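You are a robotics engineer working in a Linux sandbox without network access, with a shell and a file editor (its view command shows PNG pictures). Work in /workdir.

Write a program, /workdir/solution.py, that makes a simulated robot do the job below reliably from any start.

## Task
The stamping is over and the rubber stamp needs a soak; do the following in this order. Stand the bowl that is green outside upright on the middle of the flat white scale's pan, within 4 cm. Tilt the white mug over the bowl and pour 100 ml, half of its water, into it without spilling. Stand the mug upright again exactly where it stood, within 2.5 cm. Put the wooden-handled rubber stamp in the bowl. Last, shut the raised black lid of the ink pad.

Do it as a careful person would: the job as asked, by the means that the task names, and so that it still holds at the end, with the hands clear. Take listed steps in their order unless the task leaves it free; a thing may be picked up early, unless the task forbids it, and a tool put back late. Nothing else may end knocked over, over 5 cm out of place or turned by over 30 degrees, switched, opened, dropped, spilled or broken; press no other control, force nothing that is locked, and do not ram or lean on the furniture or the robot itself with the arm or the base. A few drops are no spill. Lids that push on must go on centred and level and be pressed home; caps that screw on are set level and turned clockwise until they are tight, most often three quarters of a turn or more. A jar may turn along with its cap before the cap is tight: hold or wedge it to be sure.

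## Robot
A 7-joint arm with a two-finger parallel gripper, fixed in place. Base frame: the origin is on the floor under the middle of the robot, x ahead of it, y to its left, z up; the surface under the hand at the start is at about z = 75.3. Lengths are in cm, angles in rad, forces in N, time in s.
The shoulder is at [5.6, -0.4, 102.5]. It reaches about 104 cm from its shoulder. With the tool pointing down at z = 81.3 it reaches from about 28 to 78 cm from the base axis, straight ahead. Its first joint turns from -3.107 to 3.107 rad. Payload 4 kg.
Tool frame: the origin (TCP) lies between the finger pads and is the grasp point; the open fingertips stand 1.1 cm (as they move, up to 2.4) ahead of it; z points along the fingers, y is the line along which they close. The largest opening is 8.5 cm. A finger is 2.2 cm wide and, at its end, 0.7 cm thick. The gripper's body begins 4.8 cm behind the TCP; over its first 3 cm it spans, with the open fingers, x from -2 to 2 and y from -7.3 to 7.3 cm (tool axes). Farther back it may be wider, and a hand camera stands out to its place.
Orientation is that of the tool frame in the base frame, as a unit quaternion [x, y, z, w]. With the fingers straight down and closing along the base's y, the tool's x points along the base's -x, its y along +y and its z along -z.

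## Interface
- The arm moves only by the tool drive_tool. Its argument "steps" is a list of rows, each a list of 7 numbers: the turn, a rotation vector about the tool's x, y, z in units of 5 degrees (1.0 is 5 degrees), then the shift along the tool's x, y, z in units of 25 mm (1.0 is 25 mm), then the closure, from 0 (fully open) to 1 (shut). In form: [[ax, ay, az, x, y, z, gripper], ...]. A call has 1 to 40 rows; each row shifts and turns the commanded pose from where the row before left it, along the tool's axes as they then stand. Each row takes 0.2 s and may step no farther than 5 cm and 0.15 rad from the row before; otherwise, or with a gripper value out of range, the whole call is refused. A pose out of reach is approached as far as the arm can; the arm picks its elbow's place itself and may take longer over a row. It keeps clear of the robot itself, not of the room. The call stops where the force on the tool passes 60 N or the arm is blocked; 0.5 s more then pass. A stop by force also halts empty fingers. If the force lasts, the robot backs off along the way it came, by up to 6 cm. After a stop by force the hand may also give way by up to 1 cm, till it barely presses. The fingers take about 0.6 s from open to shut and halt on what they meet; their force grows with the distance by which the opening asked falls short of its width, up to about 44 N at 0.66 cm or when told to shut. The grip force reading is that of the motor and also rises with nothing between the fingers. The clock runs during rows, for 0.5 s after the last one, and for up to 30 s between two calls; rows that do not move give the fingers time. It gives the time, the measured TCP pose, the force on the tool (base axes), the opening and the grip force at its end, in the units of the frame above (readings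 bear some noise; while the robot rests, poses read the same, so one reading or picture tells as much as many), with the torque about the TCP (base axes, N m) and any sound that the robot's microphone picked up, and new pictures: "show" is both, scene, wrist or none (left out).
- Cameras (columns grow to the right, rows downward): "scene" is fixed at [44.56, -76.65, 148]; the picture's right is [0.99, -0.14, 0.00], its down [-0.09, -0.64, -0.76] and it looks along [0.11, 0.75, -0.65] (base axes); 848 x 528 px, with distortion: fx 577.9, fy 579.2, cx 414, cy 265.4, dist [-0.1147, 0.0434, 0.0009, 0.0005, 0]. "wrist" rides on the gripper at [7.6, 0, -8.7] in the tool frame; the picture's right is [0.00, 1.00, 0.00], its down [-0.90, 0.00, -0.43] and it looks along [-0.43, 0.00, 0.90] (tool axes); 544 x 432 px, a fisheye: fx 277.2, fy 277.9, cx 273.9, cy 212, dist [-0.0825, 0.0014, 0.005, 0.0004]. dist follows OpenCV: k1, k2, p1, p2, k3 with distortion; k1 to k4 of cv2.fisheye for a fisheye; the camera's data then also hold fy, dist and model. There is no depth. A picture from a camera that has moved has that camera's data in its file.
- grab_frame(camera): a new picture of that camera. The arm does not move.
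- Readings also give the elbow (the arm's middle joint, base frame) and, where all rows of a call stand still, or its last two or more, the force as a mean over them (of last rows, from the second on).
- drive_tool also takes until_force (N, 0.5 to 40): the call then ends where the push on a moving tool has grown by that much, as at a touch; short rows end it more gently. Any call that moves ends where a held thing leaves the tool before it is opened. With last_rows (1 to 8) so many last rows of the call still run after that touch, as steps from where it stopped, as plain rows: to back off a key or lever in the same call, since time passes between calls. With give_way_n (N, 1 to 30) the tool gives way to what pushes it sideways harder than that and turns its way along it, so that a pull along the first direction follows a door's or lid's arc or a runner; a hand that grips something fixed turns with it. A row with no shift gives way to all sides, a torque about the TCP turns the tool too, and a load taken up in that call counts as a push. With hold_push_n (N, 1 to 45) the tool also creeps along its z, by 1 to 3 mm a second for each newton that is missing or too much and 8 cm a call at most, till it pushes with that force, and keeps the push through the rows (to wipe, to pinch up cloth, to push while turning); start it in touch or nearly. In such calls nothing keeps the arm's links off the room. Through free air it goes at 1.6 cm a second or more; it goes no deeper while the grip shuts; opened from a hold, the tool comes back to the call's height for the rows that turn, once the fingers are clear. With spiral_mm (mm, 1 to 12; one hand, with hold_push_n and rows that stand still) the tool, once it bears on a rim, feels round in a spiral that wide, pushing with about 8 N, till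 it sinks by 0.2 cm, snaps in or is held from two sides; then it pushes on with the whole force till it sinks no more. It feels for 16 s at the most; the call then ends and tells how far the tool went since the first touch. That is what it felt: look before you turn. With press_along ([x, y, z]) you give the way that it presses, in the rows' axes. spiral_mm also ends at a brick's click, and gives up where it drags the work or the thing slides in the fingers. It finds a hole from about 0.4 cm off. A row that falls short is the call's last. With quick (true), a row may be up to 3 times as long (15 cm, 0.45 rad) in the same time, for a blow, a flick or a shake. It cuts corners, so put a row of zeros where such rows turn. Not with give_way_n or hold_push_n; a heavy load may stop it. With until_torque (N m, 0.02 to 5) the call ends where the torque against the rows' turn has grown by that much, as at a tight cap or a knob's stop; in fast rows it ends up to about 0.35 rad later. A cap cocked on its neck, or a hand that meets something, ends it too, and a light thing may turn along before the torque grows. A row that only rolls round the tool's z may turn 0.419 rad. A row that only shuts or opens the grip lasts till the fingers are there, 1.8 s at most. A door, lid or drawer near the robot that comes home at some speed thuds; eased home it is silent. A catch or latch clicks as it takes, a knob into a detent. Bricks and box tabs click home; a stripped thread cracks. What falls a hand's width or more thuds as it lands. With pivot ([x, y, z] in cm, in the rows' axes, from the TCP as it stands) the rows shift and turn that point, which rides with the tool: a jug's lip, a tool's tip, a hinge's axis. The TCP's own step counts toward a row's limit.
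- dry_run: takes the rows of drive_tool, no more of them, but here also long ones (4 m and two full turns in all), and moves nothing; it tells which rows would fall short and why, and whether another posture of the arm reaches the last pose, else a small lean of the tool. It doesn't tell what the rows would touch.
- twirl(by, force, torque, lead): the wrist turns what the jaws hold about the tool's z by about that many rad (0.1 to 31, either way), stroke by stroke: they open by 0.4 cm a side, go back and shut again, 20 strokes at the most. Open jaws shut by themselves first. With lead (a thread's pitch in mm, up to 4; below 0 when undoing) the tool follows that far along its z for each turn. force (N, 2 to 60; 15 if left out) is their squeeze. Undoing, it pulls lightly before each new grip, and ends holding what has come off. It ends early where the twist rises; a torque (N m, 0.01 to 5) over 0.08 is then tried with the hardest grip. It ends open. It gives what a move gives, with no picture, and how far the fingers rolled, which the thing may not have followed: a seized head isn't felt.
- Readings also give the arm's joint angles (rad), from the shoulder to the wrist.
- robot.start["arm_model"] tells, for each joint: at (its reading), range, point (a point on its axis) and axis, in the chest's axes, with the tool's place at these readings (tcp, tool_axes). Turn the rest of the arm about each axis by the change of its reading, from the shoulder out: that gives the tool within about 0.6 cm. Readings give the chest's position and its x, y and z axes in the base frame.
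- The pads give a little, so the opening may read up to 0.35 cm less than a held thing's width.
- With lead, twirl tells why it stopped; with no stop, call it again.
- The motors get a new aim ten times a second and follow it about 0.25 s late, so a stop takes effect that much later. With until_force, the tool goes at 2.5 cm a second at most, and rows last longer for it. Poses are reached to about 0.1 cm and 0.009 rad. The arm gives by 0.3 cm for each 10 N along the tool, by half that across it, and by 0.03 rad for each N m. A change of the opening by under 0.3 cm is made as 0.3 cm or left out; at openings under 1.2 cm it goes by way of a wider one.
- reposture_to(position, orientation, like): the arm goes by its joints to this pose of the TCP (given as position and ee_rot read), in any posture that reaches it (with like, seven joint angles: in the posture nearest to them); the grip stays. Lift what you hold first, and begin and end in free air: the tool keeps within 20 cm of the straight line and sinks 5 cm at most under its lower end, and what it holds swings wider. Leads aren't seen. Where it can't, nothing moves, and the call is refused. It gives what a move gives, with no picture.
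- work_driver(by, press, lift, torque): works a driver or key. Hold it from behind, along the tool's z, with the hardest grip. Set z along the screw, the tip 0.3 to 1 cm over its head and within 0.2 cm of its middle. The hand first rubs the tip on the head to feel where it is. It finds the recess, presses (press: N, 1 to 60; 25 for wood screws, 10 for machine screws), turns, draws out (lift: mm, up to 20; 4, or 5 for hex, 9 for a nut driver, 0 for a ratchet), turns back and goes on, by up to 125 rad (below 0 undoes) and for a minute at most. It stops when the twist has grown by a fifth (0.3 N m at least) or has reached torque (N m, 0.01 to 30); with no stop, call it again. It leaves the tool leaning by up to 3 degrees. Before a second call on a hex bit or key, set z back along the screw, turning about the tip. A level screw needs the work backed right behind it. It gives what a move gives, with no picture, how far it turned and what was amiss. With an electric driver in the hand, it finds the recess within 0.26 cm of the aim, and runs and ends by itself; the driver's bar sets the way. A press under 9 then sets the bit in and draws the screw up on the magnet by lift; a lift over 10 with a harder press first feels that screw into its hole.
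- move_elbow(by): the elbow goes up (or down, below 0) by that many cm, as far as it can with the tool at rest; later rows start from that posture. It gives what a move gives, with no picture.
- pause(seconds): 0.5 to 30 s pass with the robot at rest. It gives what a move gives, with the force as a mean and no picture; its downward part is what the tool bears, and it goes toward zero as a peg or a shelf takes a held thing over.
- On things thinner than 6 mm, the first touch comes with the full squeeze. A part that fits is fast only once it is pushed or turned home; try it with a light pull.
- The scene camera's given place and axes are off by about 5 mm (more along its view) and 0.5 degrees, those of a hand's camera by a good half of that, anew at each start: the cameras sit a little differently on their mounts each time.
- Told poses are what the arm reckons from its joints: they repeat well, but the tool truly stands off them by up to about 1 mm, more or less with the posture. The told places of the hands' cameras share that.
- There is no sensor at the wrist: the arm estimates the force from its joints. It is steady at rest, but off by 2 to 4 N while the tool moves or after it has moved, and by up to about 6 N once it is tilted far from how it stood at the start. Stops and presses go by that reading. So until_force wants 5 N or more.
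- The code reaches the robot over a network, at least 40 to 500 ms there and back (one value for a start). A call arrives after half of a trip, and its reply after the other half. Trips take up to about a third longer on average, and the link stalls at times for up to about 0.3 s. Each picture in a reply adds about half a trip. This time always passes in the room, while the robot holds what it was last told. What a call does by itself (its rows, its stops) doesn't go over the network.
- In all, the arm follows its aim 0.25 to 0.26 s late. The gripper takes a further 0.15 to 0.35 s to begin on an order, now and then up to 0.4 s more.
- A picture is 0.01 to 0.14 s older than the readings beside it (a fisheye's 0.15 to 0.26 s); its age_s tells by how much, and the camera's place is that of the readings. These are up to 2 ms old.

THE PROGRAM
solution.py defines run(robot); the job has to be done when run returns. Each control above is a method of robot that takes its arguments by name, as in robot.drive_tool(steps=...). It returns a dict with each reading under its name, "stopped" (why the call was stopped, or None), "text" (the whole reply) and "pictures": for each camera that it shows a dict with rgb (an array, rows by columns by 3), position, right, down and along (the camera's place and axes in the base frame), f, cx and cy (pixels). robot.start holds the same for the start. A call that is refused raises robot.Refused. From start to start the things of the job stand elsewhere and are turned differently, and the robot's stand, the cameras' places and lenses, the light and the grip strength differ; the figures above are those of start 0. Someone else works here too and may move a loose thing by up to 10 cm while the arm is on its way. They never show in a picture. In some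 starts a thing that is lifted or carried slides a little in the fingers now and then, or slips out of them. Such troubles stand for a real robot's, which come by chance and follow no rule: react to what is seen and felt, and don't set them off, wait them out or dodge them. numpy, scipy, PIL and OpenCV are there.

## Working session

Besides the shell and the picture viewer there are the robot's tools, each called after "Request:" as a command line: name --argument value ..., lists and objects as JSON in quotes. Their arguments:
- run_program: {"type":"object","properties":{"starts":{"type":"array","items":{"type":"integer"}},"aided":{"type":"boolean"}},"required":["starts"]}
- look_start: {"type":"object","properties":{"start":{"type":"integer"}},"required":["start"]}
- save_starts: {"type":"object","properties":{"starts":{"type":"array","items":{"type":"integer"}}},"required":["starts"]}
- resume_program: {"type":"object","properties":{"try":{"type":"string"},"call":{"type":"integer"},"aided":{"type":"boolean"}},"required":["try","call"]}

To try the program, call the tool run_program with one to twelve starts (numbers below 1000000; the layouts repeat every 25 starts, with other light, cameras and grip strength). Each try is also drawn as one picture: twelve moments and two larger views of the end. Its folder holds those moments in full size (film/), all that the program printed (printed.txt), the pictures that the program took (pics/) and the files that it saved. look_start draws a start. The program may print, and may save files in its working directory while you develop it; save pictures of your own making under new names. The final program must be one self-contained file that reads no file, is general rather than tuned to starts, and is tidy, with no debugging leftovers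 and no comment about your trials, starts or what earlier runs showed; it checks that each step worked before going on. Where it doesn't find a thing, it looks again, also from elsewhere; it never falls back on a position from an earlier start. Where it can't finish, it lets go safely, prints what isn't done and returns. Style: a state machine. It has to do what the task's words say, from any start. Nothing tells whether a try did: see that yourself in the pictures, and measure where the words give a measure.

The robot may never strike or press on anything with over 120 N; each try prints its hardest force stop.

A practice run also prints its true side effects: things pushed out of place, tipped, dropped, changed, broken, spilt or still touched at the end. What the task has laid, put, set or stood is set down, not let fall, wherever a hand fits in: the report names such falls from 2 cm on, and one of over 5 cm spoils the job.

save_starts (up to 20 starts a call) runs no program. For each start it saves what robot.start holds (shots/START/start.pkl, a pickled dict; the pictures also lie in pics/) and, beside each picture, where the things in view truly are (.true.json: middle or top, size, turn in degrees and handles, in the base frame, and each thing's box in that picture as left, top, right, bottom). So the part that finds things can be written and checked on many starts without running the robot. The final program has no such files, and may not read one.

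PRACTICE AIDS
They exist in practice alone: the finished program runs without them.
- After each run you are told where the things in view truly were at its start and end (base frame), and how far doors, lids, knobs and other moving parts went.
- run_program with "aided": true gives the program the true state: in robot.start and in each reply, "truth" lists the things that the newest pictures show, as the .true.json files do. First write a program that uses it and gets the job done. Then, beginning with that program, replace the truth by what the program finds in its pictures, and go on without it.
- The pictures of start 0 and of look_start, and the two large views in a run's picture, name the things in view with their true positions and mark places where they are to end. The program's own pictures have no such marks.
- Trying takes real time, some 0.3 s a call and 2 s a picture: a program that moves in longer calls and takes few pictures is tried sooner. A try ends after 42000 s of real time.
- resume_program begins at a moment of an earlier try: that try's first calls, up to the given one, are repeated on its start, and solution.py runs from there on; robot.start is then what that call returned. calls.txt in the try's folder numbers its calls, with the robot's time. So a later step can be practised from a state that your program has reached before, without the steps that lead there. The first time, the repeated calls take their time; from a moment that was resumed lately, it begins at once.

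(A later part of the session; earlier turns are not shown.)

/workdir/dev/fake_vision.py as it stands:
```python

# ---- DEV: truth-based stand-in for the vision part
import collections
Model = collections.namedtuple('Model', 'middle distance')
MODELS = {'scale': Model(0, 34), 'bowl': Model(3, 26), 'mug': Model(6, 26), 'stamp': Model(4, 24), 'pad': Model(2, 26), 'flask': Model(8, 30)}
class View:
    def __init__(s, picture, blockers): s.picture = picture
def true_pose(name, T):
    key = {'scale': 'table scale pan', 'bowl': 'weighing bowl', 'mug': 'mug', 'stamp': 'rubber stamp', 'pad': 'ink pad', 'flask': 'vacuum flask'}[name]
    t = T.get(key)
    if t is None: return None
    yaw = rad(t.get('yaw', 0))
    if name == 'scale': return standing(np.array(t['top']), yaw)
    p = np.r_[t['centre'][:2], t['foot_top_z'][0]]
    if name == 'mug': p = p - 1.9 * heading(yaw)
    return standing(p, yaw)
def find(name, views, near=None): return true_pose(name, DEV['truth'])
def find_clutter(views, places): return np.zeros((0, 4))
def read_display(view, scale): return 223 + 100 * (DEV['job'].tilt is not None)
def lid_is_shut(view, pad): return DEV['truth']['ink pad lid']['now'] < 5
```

View /workdir/tmp/a.png

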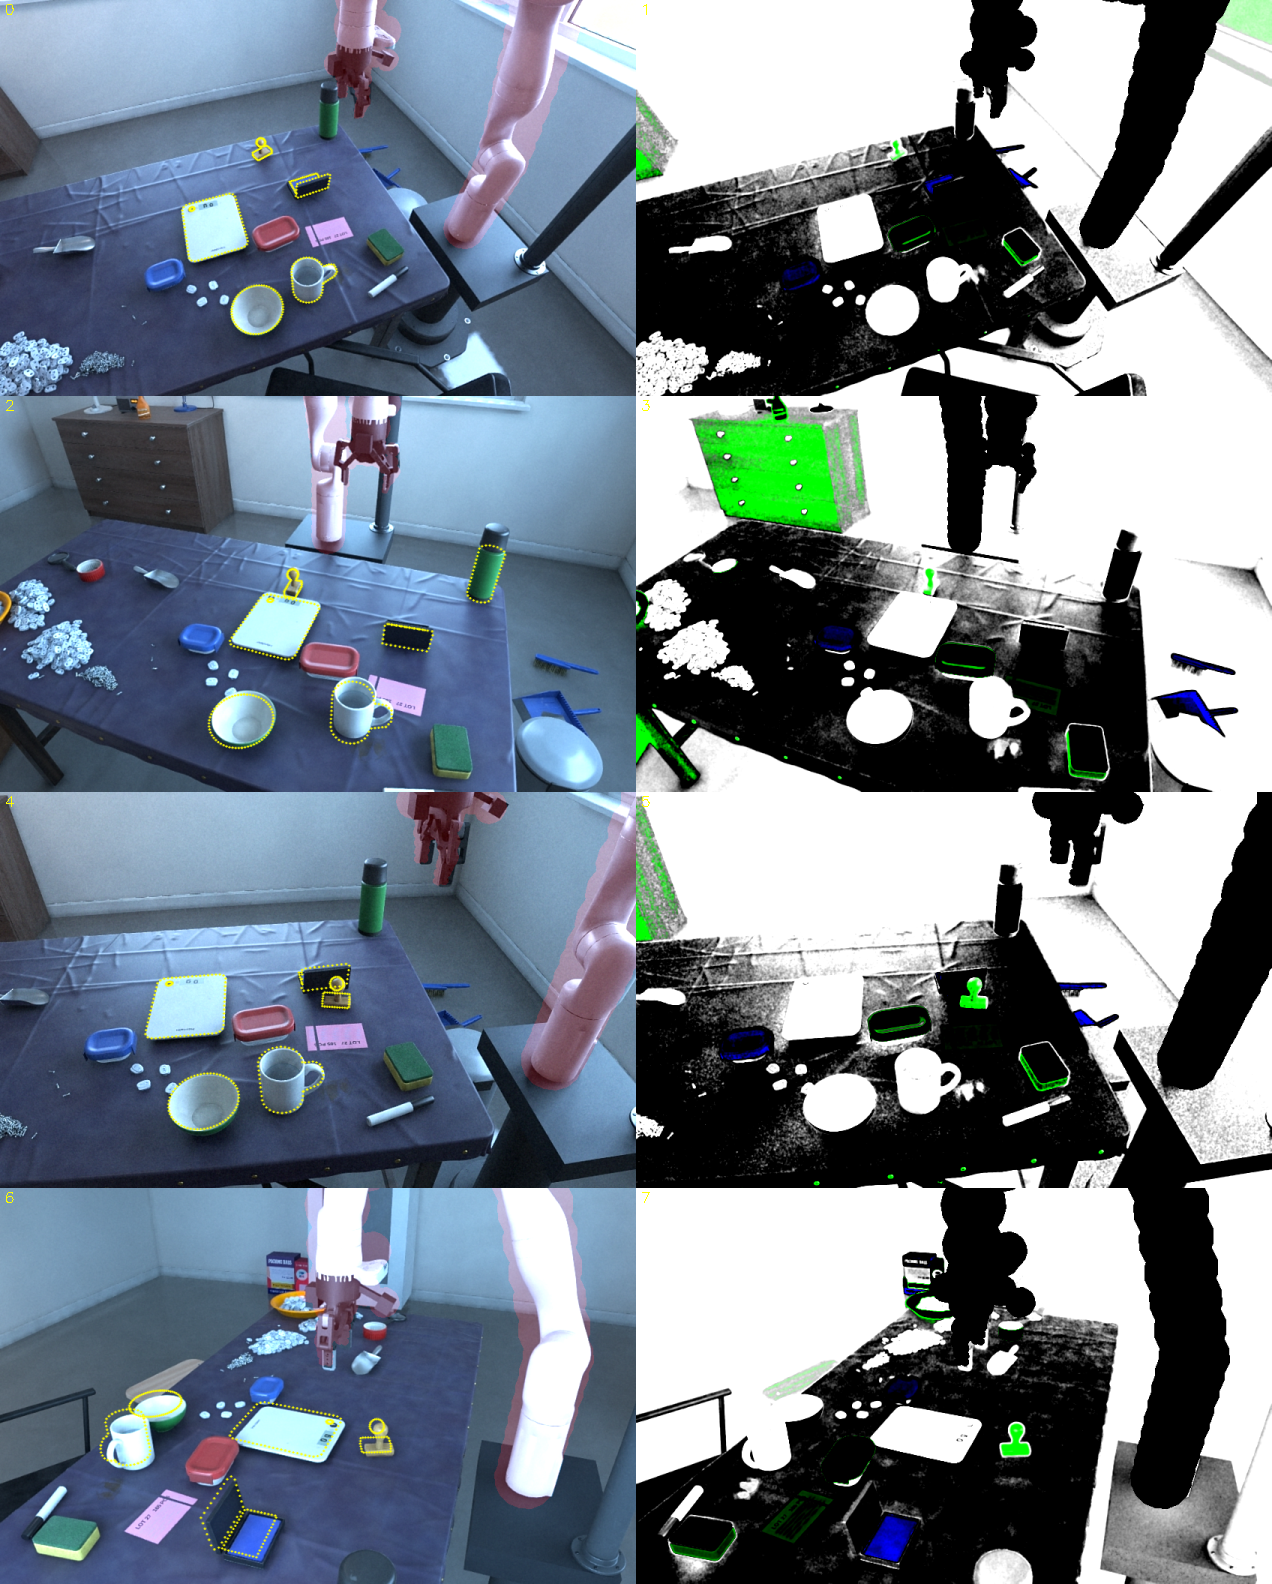

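```bash
cd /workdir && cat build.sh && wc -l src/* dev/* && cat src/1_geometry.py
```

```text
#!/bin/bash
# build.sh [fake] [log] [nopour]
V=src/2_vision.py; X=""
for a in "$@"; do case $a in fake) V=dev/fake_vision.py;; log) X="$X dev/shim.py";; *) X="$X dev/$a.py";; esac; done
cat src/1_geometry.py $V src/3_arm.py src/4_job.py $X > solution.py
python3 -c "import solution" && wc -l solution.py
  160 src/1_geometry.py
  317 src/2_vision.py
  185 src/3_arm.py
  412 src/4_job.py
   21 dev/an.py
   83 dev/base.py
   27 dev/cam.py
   39 dev/data.py
   14 dev/exp1.py
   76 dev/exp2.py
   31 dev/exp3.py
   19 dev/exp4.py
   61 dev/exp5.py
   20 dev/fake_vision.py
   35 dev/mock.py
    5 dev/nopour.py
   40 dev/shim.py
   23 dev/vis.py
 1568 total
"""Soak the rubber stamp.

A state machine stands the bowl on the scale, pours 100 ml into it by the scale's
display, stands the mug back, puts the stamp in the bowl and shuts the ink pad.
Lengths are in cm and angles in rad; poses are 4 x 4 matrices in the base frame.
"""
import cv2
import numpy as np
from numpy import radians as rad
from scipy.spatial.transform import Rotation

UP = np.array([0.0, 0.0, 1.0])
TABLE = 75.0
PAN = TABLE + 1.8
CLUTTER_TOP = TABLE + 4.6

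# A thing's frame lies in the middle of its foot. The mug's x points to its handle,
# the pad's y to its hinge. The scale's lies on its pan, with y away from the display.
BOWL_RADIUS, BOWL_HEIGHT = 6.2, 5.0
MUG_RADIUS, MUG_HEIGHT = 3.9, 9.5
KNOB_RADIUS, KNOB_HEIGHT = 1.55, 6.2
HINGE = np.array([0.0, 3.7, 1.2])
DISPLAY = np.array([0.0, -10.4, 0.0])

WIDEST = 8.53
CAMERA_AT = np.array([7.6, 0.0, -8.7])
CAMERA_DIP = np.arctan2(0.43, 0.9)
CAMERA_AXIS = np.array([-np.sin(CAMERA_DIP), 0.0, np.cos(CAMERA_DIP)])
UPPER_ARM, FOREARM, WRIST_TO_TCP = 42.1, 31.4, 30.95


class Trouble(Exception):
    """A step has not worked."""


# ---------------------------------------------------------------- geometry

def norm(vectors):
    return np.linalg.norm(vectors, axis=-1)


def unit(vectors):
    return vectors / norm(vectors)[..., None]


def wrap(angle):
    return (angle + np.pi) % (2 * np.pi) - np.pi


def heading(azimuth):
    return np.stack([np.cos(azimuth), np.sin(azimuth), np.zeros_like(azimuth)], -1)


def azimuth_of(vectors):
    return np.arctan2(vectors[..., 1], vectors[..., 0])


def turned(vector):
    return Rotation.from_rotvec(vector).as_matrix()


def turn_between(a, b):
    """The rotation vector from pose a to pose b, in a's axes."""
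    return Rotation.from_matrix(a[:3, :3].T @ b[:3, :3]).as_rotvec()


def pose(axes, position):
    result = np.eye(4)
    result[:3, :3], result[:3, 3] = axes, position
    return result


def standing(position, yaw=0.0):
    return pose(turned(UP * yaw), position)


def shifted(poses, by):
    result = np.array(poses)
    result[..., :3, 3] += by
    return result


def placed(poses, points):
    """Points, or balls with their radius last, from a pose's frame into the base frame."""
    moved = points[:, :3] @ np.swapaxes(poses[..., :3, :3], -1, -2) + poses[..., None, :3, 3]
    rest = np.broadcast_to(points[:, 3:], moved.shape[:-1] + (points.shape[1] - 3,))
    return np.concatenate([moved, rest], -1)


def apart(a, b):
    """How far two poses lie apart along the table."""
    return norm(a[:2, 3] - b[:2, 3])


def aim(azimuth, pitch):
    """Tool axes with the fingers pitched below a heading and the camera on top."""
    ahead, c, s = heading(azimuth), np.cos(pitch)[..., None], np.sin(pitch)[..., None]
    z, x = ahead * c - UP * s, ahead * s + UP * c
    return np.stack([x, np.cross(z, x), z], -1)


def ring(radius, height, count):
    return heading(np.arange(count) * 2 * np.pi / count) * radius + UP * height


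def balls(points, radius):
    points = np.asarray(points, float)
    return np.c_[points, np.full(len(points), radius)]


BULK = {
    'bowl': np.r_[balls(ring(5.0, 3.8, 14), 1.4), balls(ring(2.2, 1.6, 6), 1.6)],
    'mug': np.r_[balls(np.concatenate([ring(2.6, z, 9) for z in (1.4, 3.6, 5.8, 8.1)]), 1.45),
                 balls([[5.2, 0, 7.4], [6.7, 0, 6.6], [6.8, 0, 4.6], [5.6, 0, 3.0]], 1.0)],
    'stamp': balls([[0, 0, KNOB_HEIGHT], [0, 0, 3.6], [-1.8, 0, 1.5], [1.8, 0, 1.5]], 1.7),
    'pad': np.r_[balls([[x, 4.6, 7.3] for x in np.linspace(-4.6, 4.6, 7)], 1.2),
                 balls([[-2.3, 0, -1.2], [2.3, 0, -1.2]], 3.8)],
    'flask': balls([[0, 0, 18.5]], 3.8),
}


def hand_bulk(opening):
    """Balls round the hand, in the tool frame; the fingertips come first."""
    half = opening / 2
    out = np.sqrt(5.75 ** 2 - (half - 0.56) ** 2) - 4.4
    finger = np.array([
        [-0.5, half + 0.4, out + 0.5, 0.7], [0.5, half + 0.4, out + 0.5, 0.7],
        [-0.5, half + 0.6, out - 0.8, 0.8], [0.5, half + 0.6, out - 0.8, 0.8],
        [0.0, half + 1.0, out - 2.2, 1.35], [0.0, half + 1.7, out - 3.8, 1.5],
        [0.0, 3.0 + half / 2, out - 5.8, 1.6], [0.0, 5.2, 1.8 * out - 8.7, 1.5],
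        [0.5, 1.0 + 0.7 * half, out - 4.6, 1.5], [0.6, 1.1 + 0.3 * half, -6.0, 1.7]])
    body = np.array([
        [0.5, 0, -6.2, 1.7], [0, 0, -8.6, 3.9], [0, 0, -13, 4.3], [0, 0, -18, 4.8], [0, 0, -24, 5.0],
        [0, 0, -31, 5.5], [8.3, 0, -9.4, 2.4], [5.0, 0, -11, 2.5], [5.3, -2.3, -17, 3.0],
        [5.3, 2.3, -17, 3.0], [-4.4, 0, -10.5, 2.5]])
    fingers = np.stack([finger, finger * [1, -1, 1, 1]], 1).reshape(-1, 4)
    return np.r_[fingers, body]


def clearance(poses, bulk, obstacles):
    """Least gap, for each pose, to obstacles: balls that reach down to the table."""
    moving = placed(poses, bulk)[..., None, :]
    gap = moving[..., :3] - obstacles[:, :3]
    gap[..., 2] = np.maximum(gap[..., 2], 0)
    return (norm(gap) - moving[..., 3] - obstacles[:, 3]).min((-1, -2), initial=50.0)


def headroom(poses, bulk):
    """Height of the lowest point, for each pose."""
    moving = placed(poses, bulk)
    return (moving[..., 2] - moving[..., 3]).min(-1)


def sight_gap(eye, points, blockers):
    """By how much the lines from an eye to some points miss the blocking balls."""
    blockers = blockers[norm(blockers[:, :3] - eye) > blockers[:, 3] + 1.5]
    rays, to_ball = points - eye, blockers[:, :3] - eye
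    share = np.clip(rays @ to_ball.T / (rays ** 2).sum(1)[:, None], 0, 1)
    return (norm(share[..., None] * rays[:, None] - to_ball) - blockers[:, 3]).min(1)
```

```bash
cd /workdir && cat src/2_vision.py
```

```text
# ---------------------------------------------------------------- seeing

# A view's layers: lightness and two hues against the cloth, then how well each colour fits.
LIGHT, RED, BLUE, WHITE, WOOD, INK, GREEN, DARK = range(8)
CLOTH = np.array([4.2, -0.2, 0.37], np.float32)


def ramp(values, none, full):
    return np.clip((values - none) / (full - none), 0, 1)


def plane_across(axis):
    first = unit(np.cross(axis, [1.0, 0, 0] if abs(axis[0]) < 0.8 else [0, 1.0, 0]))
    return np.array([first, np.cross(axis, first)])


class View:
    """A picture with its camera. What the blocking balls hide reads as NaN."""

    def __init__(self, picture, blockers):
        self.eye = np.array(picture['position'], float)
        self.axes = np.array([picture['right'], picture['down'], picture['along']], float)
        self.focal = np.array([picture['f'], picture['fy']])
        self.centre = np.array([picture['cx'], picture['cy']])
        self.lens = np.array(picture['dist'], float)
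        self.fisheye = picture['model'] == 'fisheye'
        self.rgb = np.asarray(picture['rgb'], np.float32)
        self.layers = self.colour_layers()
        self.layers[self.hidden(blockers)] = np.nan

    def colour_layers(self):
        r, g, b = np.moveaxis(np.log(cv2.GaussianBlur(self.rgb, (0, 0), 0.7) + 4), -1, 0)
        tone, cloth = np.dstack([g, r - g, b - g]), CLOTH
        some = tone[::4, ::4].reshape(-1, 3)
        for _ in range(2):
            alike = some[(abs(some - cloth) < [0.7, 0.12, 0.09]).all(1)]
            cloth = np.median(alike, 0) if len(alike) > 300 else cloth
        light, red, blue = np.moveaxis(tone - cloth, -1, 0)
        white = (ramp(blue, -0.02, -0.11) * ramp(blue, -0.56, -0.42) * ramp(abs(red + 0.05), 0.32, 0.18)
                 * ramp(light, -0.5, 0.0))
        wood = ramp(red - blue, 0.36, 0.55) * ramp(abs(red - 0.2), 0.26, 0.14) * ramp(blue, -0.85, -0.68)
        green = ramp(red, -0.35, -0.6) * ramp(blue, -0.2, -0.45)
        return np.dstack([light, red, blue, white, wood, ramp(blue, 0.3, 0.47), green, ramp(light, 0.25, -0.35)])

    def hidden(self, blockers):
        mask = np.zeros(self.rgb.shape[:2], np.uint8)
        if self.fisheye:
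            mask[:] = 1
            cv2.circle(mask, tuple(self.centre.round().astype(int).tolist()), int(0.98 * self.focal[0]), 0, -1)
        for *middle, radius in blockers:
            ray = middle - self.eye
            if ray @ self.axes[2] > 1 and norm(ray) > radius + 1.5:
                rim = ring(radius / np.sqrt(ray @ ray - radius ** 2), 0, 16)[:, :2] @ plane_across(unit(ray))
                cv2.fillConvexPoly(mask, self.pixels(self.eye + unit(ray) + rim).round().astype(np.int32), 1)
        return mask > 0

    def pixels(self, points):
        local, k = (points - self.eye) @ self.axes.T, self.lens
        if self.fisheye:
            off_axis = norm(local[..., :2]) + 1e-9
            angle = np.minimum(np.arctan2(off_axis, local[..., 2]), 1.7)
            bent = angle * np.polyval([*k[3::-1], 1], angle ** 2)
            return local[..., :2] * (bent / off_axis)[..., None] * self.focal + self.centre
        flat = local[..., :2] / np.maximum(local[..., 2:], norm(local)[..., None] / 3)
        square = (flat ** 2).sum(-1)[..., None]
        bent = flat * (np.polyval([k[4], k[1], k[0], 1], square) + 2 * (flat @ k[[3, 2]])[..., None])
        return (bent + square * k[[3, 2]]) * self.focal + self.centre

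    def sample(self, pixels):
        """The layers at a table of pixels."""
        where = np.clip(pixels, -9, 9000).astype(np.float32)
        return cv2.remap(self.layers, where, None, cv2.INTER_LINEAR, borderValue=(np.nan,) * 4)


class Model:
    """A thing as convex parts, each with a colour and a number of probes on its outline."""

    def __init__(self, parts, core, distance, turns=(0,), rests=(np.eye(4),), green_rim=False):
        self.parts, self.core = parts, np.array(core, float)
        self.colour, self.middle = parts[-1][0], self.core.mean(0)
        self.distance, self.turns, self.rests, self.green_rim = distance, rad(turns), rests, green_rim

    def centre(self, place):
        return place[:3, :3] @ self.middle + place[:3, 3]

    def spun(self, place, turn):
        pivot = self.centre(place)
        return standing(pivot, turn) @ shifted(place, -pivot)

    def outline(self, place, eye):
        """Probes on the outline as seen from the eye: points, outward directions and colours."""
        centre = self.centre(place)
        plane, hulls = plane_across(unit(centre - eye)), []
        for _, points, _ in self.parts:
            rays = placed(place, points) - eye
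            flat = rays @ plane.T * (norm(centre - eye) / (rays @ unit(centre - eye)))[:, None]
            corners = cv2.convexHull(flat.astype(np.float32))[:, 0].astype(float)
            sides = np.roll(corners, -1, 0) - corners + 1e-9
            hulls.append((corners, sides, unit(sides[:, ::-1] * [1, -1])))
        probes = []
        for index, (colour, _, count) in enumerate(self.parts):
            corners, sides, normals = hulls[index]
            ends = np.cumsum(norm(sides))
            run = (np.arange(count) + 0.5) / count * ends[-1]
            side = np.searchsorted(ends, run)
            points = corners[side] + sides[side] * (1 - (ends[side] - run) / norm(sides)[side])[:, None]
            free = np.ones(count, bool)
            for other, (its_corners, _, its_normals) in enumerate(hulls):
                if other < index or other > index and self.parts[other][0] == colour:
                    beyond = (points + 0.3 * normals[side]) @ its_normals.T - (its_corners * its_normals).sum(1)
                    free &= beyond.max(1) > 0
            probes.append((centre + points[free] @ plane, normals[side][free] @ plane, np.full(free.sum(), colour)))
        return [np.concatenate(column) for column in zip(*probes)]

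    def match(self, view, place, shifts, gap):
        """For each shift of the pose, how well the picture shows the thing, and how much of it."""
        points, outward, colours = self.outline(place, view.eye)
        centre, probes = self.centre(place), np.arange(len(points))
        on = view.pixels(points)
        across = view.pixels(points + outward * gap) - on
        across *= np.maximum(1.6 / (norm(across) + 1e-9), 1)[:, None]
        slides = (view.pixels(centre + shifts) - view.pixels(centre))[:, None]
        inner, outer = view.sample(on - across + slides), view.sample(on + across + slides)
        edge, rough = (norm((inner - other)[..., :3] * [1, 2, 2]) for other in (outer, np.roll(inner, 1, 1)))
        edge = edge / (edge + 0.3) - 0.5 * np.nan_to_num(rough / (rough + 0.6))
        if self.green_rim:
            hues = (inner + outer) / 2 - view.sample(on + slides)
            edge = np.minimum(edge + np.tanh((hues[..., RED] + hues[..., BLUE]) / 0.12), 0.9)
        like = inner[:, probes, colours]
        marks = like * (0.75 * edge + 0.25 * (1 - outer[:, probes, colours]))
        seen = np.isfinite(marks).mean(1)
        core = view.sample(view.pixels(placed(place, self.core)) + slides)[..., self.colour]
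        filled = np.nan_to_num(core, nan=0.8).mean(1)
        return np.nan_to_num(marks).mean(1) / (0.85 * seen + 0.15) * (0.4 + 0.6 * filled), seen

    def slide(self, view, place, reach, step, gap):
        """The best score and pose among some shifts along the table."""
        steps = np.arange(-reach, reach + step / 2, step)
        shifts = np.stack(np.meshgrid(steps, steps, [0.0]), -1).reshape(-1, 3)
        scores = self.match(view, place, shifts, gap)[0]
        return scores.max(), shifted(place, shifts[scores.argmax()])

    def score(self, view, place, gap=0.3):
        return [value[0] for value in self.match(view, place, np.zeros((1, 3)), gap)]

    def fit(self, view, place, reach):
        """Bring a pose that is nearly right onto the picture."""
        for reach, step, gap, turn in ((reach, 0.3, 0.45, 6), (0.6, 0.15, 0.3, 2), (0.2, 0.05, 0.18, 0.6)):
            place = self.slide(view, place, reach, step, gap)[1]
            if len(self.turns) > 1:
                tries = [self.spun(place, rad(turn * k)) for k in (0, -1, 1, -2, 2, -3, 3)]
                place = max(tries, key=lambda one: self.score(view, one, gap)[0])
        return place


def box(xs, ys, zs):
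    return np.stack(np.meshgrid(xs, ys, zs), -1).reshape(-1, 3).astype(float)


def swept(points, shape):
    return (points[:, None] + shape).reshape(-1, 3)


def globe(radius, height):
    return np.concatenate([ring(radius * np.cos(a), height + radius * np.sin(a), 14) for a in np.linspace(-1.3, 1.3, 7)])


LYING = pose(turned([np.pi / 2, 0, 0]), [0, 3.6, 1.6])
MUG_BODY = (WHITE, swept(box([0], [0], [0.3, MUG_HEIGHT]), ring(MUG_RADIUS, 0, 36)), 44)
MUG_HANDLE = np.array([[3.9, 0, 8.2], [6.2, 0, 8.3], [7.4, 0, 7.2], [7.7, 0, 5.5], [7, 0, 3.6], [3.9, 0, 1.9]])
MODELS = {
    'scale': Model([(DARK, ring(0.8, 0, 12) + [5.5, -10.4, 0], 12),
                    (WHITE, swept(box([-6.5, 6.5], [-10.8, 7.2], [0]), ring(2.0, 0, 20)), 64)],
                   box([-6, 0, 6], [-8, -1.8, 4.4], [0]), 34, range(0, 360, 12)),
    'bowl': Model([(WHITE, ring(BOWL_RADIUS - 0.05, BOWL_HEIGHT, 60), 60)],
                  ring(4.6, BOWL_HEIGHT, 8), 25, green_rim=True),
    'mug': Model([(WHITE, swept(MUG_HANDLE, box([0], [-0.65, 0.65], [0])), 22), MUG_BODY],
                 np.r_[ring(2.2, 4, 4), ring(2.2, 8, 4)], 24, range(0, 360, 20)),
    'stamp': Model([(WOOD, globe(KNOB_RADIUS, KNOB_HEIGHT), 24), (WOOD, box([-3.1, 3.1], [-1.6, 1.6], [0.5, 2.2]), 32)],
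                   [[0, 0, KNOB_HEIGHT], [0, 0, 3.6], [-1.2, 0, 1.7], [1.2, 0, 1.7]], 23,
                   range(0, 360, 20), (np.eye(4), LYING)),
    'pad': Model([(DARK, swept(np.array([[0, 3.7, 1.6], [0, 4.95, 8.3]]), box([-5.5, 5.5], [0, 0.9], [0])), 30),
                  (INK, box([-5, 5], [-3.1, 3.1], [1.6]), 44)],
                 box([-2, 2], [-1.5, 1.5], [1.6]), 26, range(0, 360, 15)),
    'flask': Model([(GREEN, swept(box([0], [0], [1.5, 16]), ring(3.4, 0, 20)), 40)], box([0], [0], [4, 7, 10, 13]), 30),
}
GOOD_MATCH, CLOSE_UP = 0.3, 45.0


def ground(name, points, places):
    """The height on which a thing would stand at these points."""
    height = np.full(len(points), PAN if name == 'scale' else TABLE)
    if name != 'scale' and 'scale' in places:
        local = placed(np.linalg.inv(places['scale']), points)
        height[(abs(local[:, 0]) < 8.5) & (abs(local[:, 1] + 1.8) < 11)] = PAN
    if name == 'stamp' and 'bowl' in places:
        height[norm(points[:, :2] - places['bowl'][:2, 3]) < 4.5] = places['bowl'][2, 3] + 1.1
    return height


def grounded(name, place, places):
    foot = 0.0 if place[2, 2] > 0.7 else LYING[2, 3]
    return shifted(place, UP * (ground(name, MODELS[name].centre(place)[None], places)[0] + foot - place[2, 3]))


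def candidates(name, view, places, around, within):
    """The poses that fit one picture best, out of all within some way of a point."""
    model, steps = MODELS[name], np.arange(-within, within + 1, 1.5)
    spots = around * [1, 1, 0] + box(steps, steps, [0])
    spots = spots[(norm(spots - around * [1, 1, 0]) < within) & (norm(spots) > 15)]
    spots[:, 2] = ground(name, spots, places)
    tries = []
    for rest in model.rests:
        core = placed(rest, model.core)
        core[:, :2] -= core[:, :2].mean(0)
        filled = np.nan_to_num(view.sample(view.pixels(spots[:, None] + core))[..., model.colour]).mean(1)
        rough, left = [], filled > 0.45
        while left.any() and len(rough) < 120:
            spot = spots[np.argmax(filled * left)]
            left &= abs(spots - spot)[:, :2].max(1) > 4
            start = shifted(rest, spot - model.centre(rest) * [1, 1, 0])
            rough.append(max((model.slide(view, model.spun(start, turn), 4, 1, 0.9)
                              for turn in model.turns[:max(1, len(model.turns) // 2):2]), key=lambda hit: hit[0]))
        for _, start in sorted(rough, key=lambda hit: -hit[0])[:4]:
            start = grounded(name, start, places)
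            tries += [model.slide(view, model.spun(start, turn), 2.4, 0.6, 0.6) for turn in model.turns]
    return [model.fit(view, place, 1.2) for _, place in sorted(tries, key=lambda hit: -hit[0])[:6]]


def weigh_up(model, views, place):
    """A pose's score over all views, each of which may shift it by its camera's error."""
    total = weight = 0.0
    for view in views:
        distance = norm(place[:3, 3] - view.eye)
        score, there = model.slide(view, place, 0.6 if distance < CLOSE_UP else 1.5, 0.3, 0.35)
        share = model.score(view, there)[1] ** 2 * view.focal[0] / distance
        total, weight = total + score * share, weight + share
    return total / (weight + 0.3)


def track(name, view, place):
    """The fitted pose if the picture shows the thing about where it was, else None."""
    model = MODELS[name]
    if model.score(view, place)[1] < 0.35:
        return None
    place = model.fit(view, place, 1.8)
    return place if model.score(view, place)[0] > GOOD_MATCH else None


def find(name, views, places):
    """The thing's pose: within 14 cm of its known place if it has one, else anywhere in reach."""
    model = MODELS[name]
    around, within = (places[name][:3, 3], 14) if name in places else (np.zeros(3), 110)
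    found = [place for view in views for place in candidates(name, view, places, around, within)]
    if name in places:
        found.append(model.fit(views[0], places[name], 2.4))
    scores = [weigh_up(model, views, place) for place in found]
    return found[np.argmax(scores)] if max(scores, default=0) > GOOD_MATCH else None


def find_clutter(views, places):
    """Balls over the strongly coloured things that are no part of the job."""
    steps = np.arange(-110, 111, 2.0)
    spots = box(steps, steps, [CLUTTER_TOP - 1.5])
    for name in set(places) & set(BULK):
        spots = spots[norm(spots[:, :2] - places[name][:2, 3]) > 8]
    colourful = np.full(len(spots), np.nan)
    for view in views:
        hues = view.sample(view.pixels(spots[:, None]))[:, 0]
        colourful = np.fmin(colourful, np.max([abs(hues[:, RED]) / 0.45, hues[:, BLUE] / 0.2], 0))
    return balls(spots[(colourful > 1) & (norm(spots[:, :2]) < 110)], 1.5)


def ink_in_view(view, pad):
    """The share of the pad's cushion that shows, or NaN where the pad is out of view."""
    cushion = placed(pad, box(np.linspace(-4.5, 4.5, 12), np.linspace(-3, 3, 20), [1.6]))
    ink = view.sample(view.pixels(cushion[None]))[0, :, INK]
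    return np.nanmean(ink) if np.isfinite(ink).mean() > 0.6 else np.nan


DIGITS = """
..+####+.....+##+.....++###+....++###+.......++++..+######+....+###+...########+...+###+....+####+..
.+######+...+###+....+######+..+######+.....+###+..+######+...+#####+..########+.+#######..+######+.
.+##..+##..+#+##+....###+.+##..##+..+##.....####+..+#+.......+##+.+##.......+##..+##+.+##+.##+..+##.
.##+..+##..+..##+....+++..+##+.++...+##....+####+..+#+.......+#+............##+..##+...##++##...+##.
.##+...##+....##+.........+##.......+##...+#++##+..###++++...##+.+.........+##...+##..+##++##....##+
+##+...##+....##+........+##+.....+###+...##+.##+..#######+.+#######+......##+....+##+##+..##+..+##+
+##....##+....##+.......+###.....+###+...+#+..##+..###++###++###++###.....+##.....+#####+..###++###+
+##+...##+....##+......+##+.......++###.+##...##+........##++##+..+##+....##+....+##+.+##+..#######+
.##+..+##+....##+.....+##+..........+##++###+####+.......##+.##+...##+...+##.....##+...##+....+..##+
.##+..+##.....##+....+##+.....+++....##++########+.++....##+.##+...##+...##+.....##+...###..+...+##.
.+##+.##+....+###+...###+++++.+##++.+##+.....+##+..###..+##+.+##+.+##+...##+.....###...##+.###..##+.
..######...########++########+.+######+.......##+..+######+...+#####+...+##+.....+#######+.+######..
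...+##+....++++++++..+++++++++..++##++........++....++##++.....++#++.....++........+###+.....+##+...
"""
DIGIT_PITCH, FIRST_DIGIT = 1.11, -1.97


def read_display(view, scale):
    """The three-digit number of grams on the display, or None where it is not plain."""
    glyphs = np.array([['.+#'.index(cell) for cell in row] for row in DIGITS.split()], np.float32)
    glyphs = cv2.GaussianBlur(cv2.resize(np.pad(glyphs, ((2, 2), (0, 0))), None, fx=2, fy=2), (0, 0), 1.0)
    cell = DIGIT_PITCH / 20
    across = FIRST_DIGIT + DIGIT_PITCH + (np.arange(96) - 47.5) * cell
    down = 0.05 - (np.arange(70) - 34.5) * cell
    pixels = view.pixels(placed(scale, DISPLAY + box(across, down, [0]))).reshape(70, 96, 2)
    ink = -cv2.remap(view.rgb[..., 1], pixels.astype(np.float32), None, cv2.INTER_CUBIC)
    fits = np.array([cv2.matchTemplate(ink, glyph, cv2.TM_CCOEFF_NORMED) for glyph in np.hsplit(glyphs, 10)])
    fits = np.array([cv2.dilate(fit, np.ones((3, 3), np.uint8)) for fit in fits])
    slots = np.array([fits[..., 20 * slot:20 * slot + 37] for slot in range(3)]).reshape(3, 10, -1)
    slots = slots[..., slots.max(1).sum(0).argmax()]
    second, best = np.sort(slots, 1)[:, -2:].T
    if best.min() < 0.7 or (best - second)[:2].min() < 0.015:
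        return None
    return int(slots.argmax(1) @ [100, 10, 1])
```

```bash
cd /workdir && cat src/3_arm.py
```

```text
# ---------------------------------------------------------------- the arm

UNREACHABLE = 100.0


def eased(length, turn, speed, rate):
    """Shares of a way, one for each row, that start and end gently."""
    count = max(2, int(np.ceil(1.5 * max(length / speed, turn / rate) / 0.2)))
    share = np.arange(1, count + 1) / count
    return share * share * (3 - 2 * share)


def line(a, b, shares):
    turn = turn_between(a, b)
    return np.array([pose(a[:3, :3] @ turned(turn * s), a[:3, 3] * (1 - s) + b[:3, 3] * s)
                     for s in shares])


class Arm:
    """Moves the tool through poses and knows which poses suit the arm."""

    def __init__(self, robot):
        self.robot = robot
        self.reading = robot.start
        self.opening = WIDEST
        joints = np.array(robot.start['arm_model']['point'])
        self.shoulder = robot.start['chest position'] + np.r_[joints[0, :2], joints[1, 2]]

    @property
    def tool(self):
        return pose(Rotation.from_quat(self.reading['ee_rot']).as_matrix(), self.reading['position'])

    @property
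    def width(self):
        return float(np.clip(self.reading['grip_width'], 0, WIDEST))

    def bearing(self, point):
        return azimuth_of(point - self.shoulder)

    def bulk(self):
        """Balls round the hand and the links, in the base frame."""
        hand = placed(self.tool, hand_bulk(self.width))
        joints = [self.shoulder - 28 * UP, self.shoulder, np.array(self.reading['elbow']), hand[-6, :3]]
        links = [np.linspace(a, b, 9) for a, b in zip(joints, joints[1:])]
        return np.r_[hand, balls(np.concatenate(links), 6.0)]

    def posture(self, poses):
        """Reach of the wrist, forearm's pitch and tool axes in the forearm's, with the elbow up."""
        wrist = poses[..., :3, 3] - WRIST_TO_TCP * poses[..., :3, 2] - self.shoulder
        reach = norm(wrist)
        inner = (reach ** 2 + FOREARM ** 2 - UPPER_ARM ** 2) / (2 * reach * FOREARM)
        pitch = np.arccos(np.clip(inner, -1, 1)) - np.arcsin(wrist[..., 2] / reach)
        return reach, pitch, np.swapaxes(aim(azimuth_of(wrist), pitch), -1, -2) @ poses[..., :3, :3]

    def strain(self, poses):
        """How awkward each pose is: near the end of the reach or of a joint, or singular."""
        reach, _, axes = self.posture(poses)
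        bend = np.arccos(np.clip(axes[..., 2, 2], -1, 1))
        roll = np.arctan2(axes[..., 1, 0] - axes[..., 0, 1], axes[..., 0, 0] + axes[..., 1, 1])
        steady = np.hypot(np.maximum(-axes[..., 0, 2], 0), axes[..., 1, 2])
        excess = [(35 - reach) / 4, (reach - 66) / 3, (0.35 - steady) / 0.2, (bend - 1.6) / 0.15,
                  abs(roll) / 1.5, (abs(roll) - 1.6) / 0.2]
        return sum(np.maximum(e, 0) ** 2 for e in excess) + UNREACHABLE * ((reach < 27.5) | (reach > 71))

    def swing(self, a, b, shares):
        """Poses from a to b that go round the base rather than straight."""
        start, end = self.bearing(a[:3, 3]), self.bearing(b[:3, 3])
        flat = line(np.linalg.inv(standing(self.shoulder, start)) @ a,
                    np.linalg.inv(standing(self.shoulder, end)) @ b, shares)
        return np.array([standing(self.shoulder, start + wrap(end - start) * s) for s in shares]) @ flat

    def rows(self, poses):
        closure = float(np.clip(1 - self.opening / WIDEST, 0, 1))
        rows = []
        for a, b in zip([self.tool, *poses], poses):
            shift = a[:3, :3].T @ (b[:3, 3] - a[:3, 3])
            rows.append([*(turn_between(a, b) / rad(5)).tolist(), *(shift / 2.5).tolist(), closure])
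        return rows

    def reaches(self, poses):
        """Whether the arm can go through these poses from where it is."""
        way = []
        for a, b in zip([self.tool, *poses], poses):
            count = 1 + int(max(norm(b[:3, 3] - a[:3, 3]) / 15, norm(turn_between(a, b)) / 0.6))
            way.extend(self.swing(a, b, np.arange(1, count + 1) / count))
        try:
            return 'row' not in str(self.robot.dry_run(steps=self.rows(way)).get('would fall short'))
        except self.robot.Refused:
            return False

    def follow(self, poses, **options):
        """Drive through the poses, a row each. False where the call was stopped."""
        for first in range(0, len(poses), 40):
            part = poses[first:first + 40]
            self.reading = self.robot.drive_tool(steps=self.rows(part), **options)
            if self.reading['stopped']:
                return False
            if norm(self.tool[:3, 3] - part[-1][:3, 3]) > 1.0 or norm(turn_between(self.tool, part[-1])) > 0.06:
                raise Trouble('the arm fell short of its aim')
        return True

    def move(self, goal, speed=18.0, rate=0.6, round_base=False, **options):
        start = self.tool
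        length, turn = norm(goal[:3, 3] - start[:3, 3]), norm(turn_between(start, goal))
        if round_base:
            swept = abs(wrap(self.bearing(goal[:3, 3]) - self.bearing(start[:3, 3])))
            length, turn = length * (1 + swept ** 2 / 8), turn + swept / 2
        shares = eased(length, turn, speed, rate)
        return self.follow((self.swing if round_base else line)(start, goal, shares), **options)

    def feel(self, goal, force, step=0.2):
        """Creep to the goal. True where the tool met something on the way."""
        start = self.tool
        count = max(1, int(np.ceil(norm(goal[:3, 3] - start[:3, 3]) / step)))
        return not self.follow(line(start, goal, np.arange(1, count + 1) / count), until_force=force)

    def grip(self, opening):
        self.opening = opening
        self.follow([self.tool] * 6)

    def wait(self, seconds):
        self.reading = self.robot.pause(seconds=seconds)

    def reposture(self, goal):
        """Go to a pose by the joints, ending with the elbow up and the wrist untwisted."""
        like = [float(self.bearing(goal[:3, 3])), 0.2, 0.0, 1.6, 0.0, 1.0, 0.0]
        self.reading = self.robot.reposture_to(
            position=goal[:3, 3].tolist(), like=like,
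            orientation=Rotation.from_matrix(goal[:3, :3]).as_quat().tolist())


# ---------------------------------------------------------------- ways to take hold, look and pour

def camera_over(target, distance, azimuth, dip):
    """The tool pose from which the hand's camera looks at the target."""
    axes = aim(azimuth, dip - CAMERA_DIP)
    return pose(axes, target - axes @ (CAMERA_AXIS * distance + CAMERA_AT))


def wall_pinch(azimuth, lean, slope, radius, height):
    """A pinch of a round wall, leaning along it, in the frame of the vessel."""
    out = heading(azimuth)
    y = np.sign(lean) * (out * np.cos(slope) - UP * np.sin(slope))
    z = -(out * np.sin(slope) + UP * np.cos(slope)) * np.cos(lean) + np.cross(UP, out) * np.sin(lean)
    return pose(np.c_[np.cross(y, z), y, z], out * radius + UP * height)


def bowl_grasps():
    return [(wall_pinch(rad(azimuth), rad(lean), rad(18), 6.1, 5.1), ((abs(lean) - 28) / 15) ** 2)
            for azimuth in range(0, 360, 10) for lean in (-40, -30, -20, -10, 10, 20, 30, 40)]


def mug_grasps():
    """Pinches beside the handle, so that the lip across the mug is free."""
    grasps = []
    for azimuth in (*range(-105, -44, 10), *range(45, 106, 10)):
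        for lean in (-42, -35, -27, -18, 18, 27, 35, 42):
            grasp = wall_pinch(rad(azimuth), rad(lean), 0.0, 3.5, MUG_HEIGHT - 0.1)
            cost = ((abs(azimuth) - 80) / 35) ** 2 + ((abs(lean) - 32) / 20) ** 2
            grasps.append((shifted(grasp, -0.85 * grasp[:3, 2] * [1, 1, 0]), cost))
    return grasps


def stamp_grasps():
    return [(pose(aim(rad(azimuth), rad(pitch)), UP * (KNOB_HEIGHT + 0.1)), ((pitch - 60) / 25) ** 2)
            for azimuth in range(0, 360, 10) for pitch in (50, 60, 70, 80, 89)]


def pouring(bowl, azimuth, tilt, grip):
    """The tool pose that tilts the held mug about its lip, close over the bowl."""
    past_middle = 1.6
    over_rim = 0.9 + min(MUG_HEIGHT * np.cos(tilt), (BOWL_RADIUS + past_middle) / max(np.tan(tilt), 1e-3))
    lip = pose(turned(UP * azimuth) @ turned([0, tilt, 0]),
               bowl[:3, 3] + heading(azimuth) * past_middle + UP * (BOWL_HEIGHT + over_rim))
    across = azimuth_of(grip[:3, 1] * -np.sign(grip[:2, 1] @ grip[:2, 3]))
    return lip @ np.linalg.inv(standing(heading(across) * MUG_RADIUS + UP * MUG_HEIGHT, across)) @ grip


def behind_lid(pad, axes, angle):
    """The tool pose that has the shut fingertips behind the lid where it stands at this angle."""
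    along, back = np.array([0, -np.cos(angle), np.sin(angle)]), np.array([0, np.sin(angle), np.cos(angle)])
    tip = placed(pad, np.array([HINGE + 5.8 * along + 1.2 * back]))[0]
    return pose(axes, tip - 2.0 * axes[:, 2])
```

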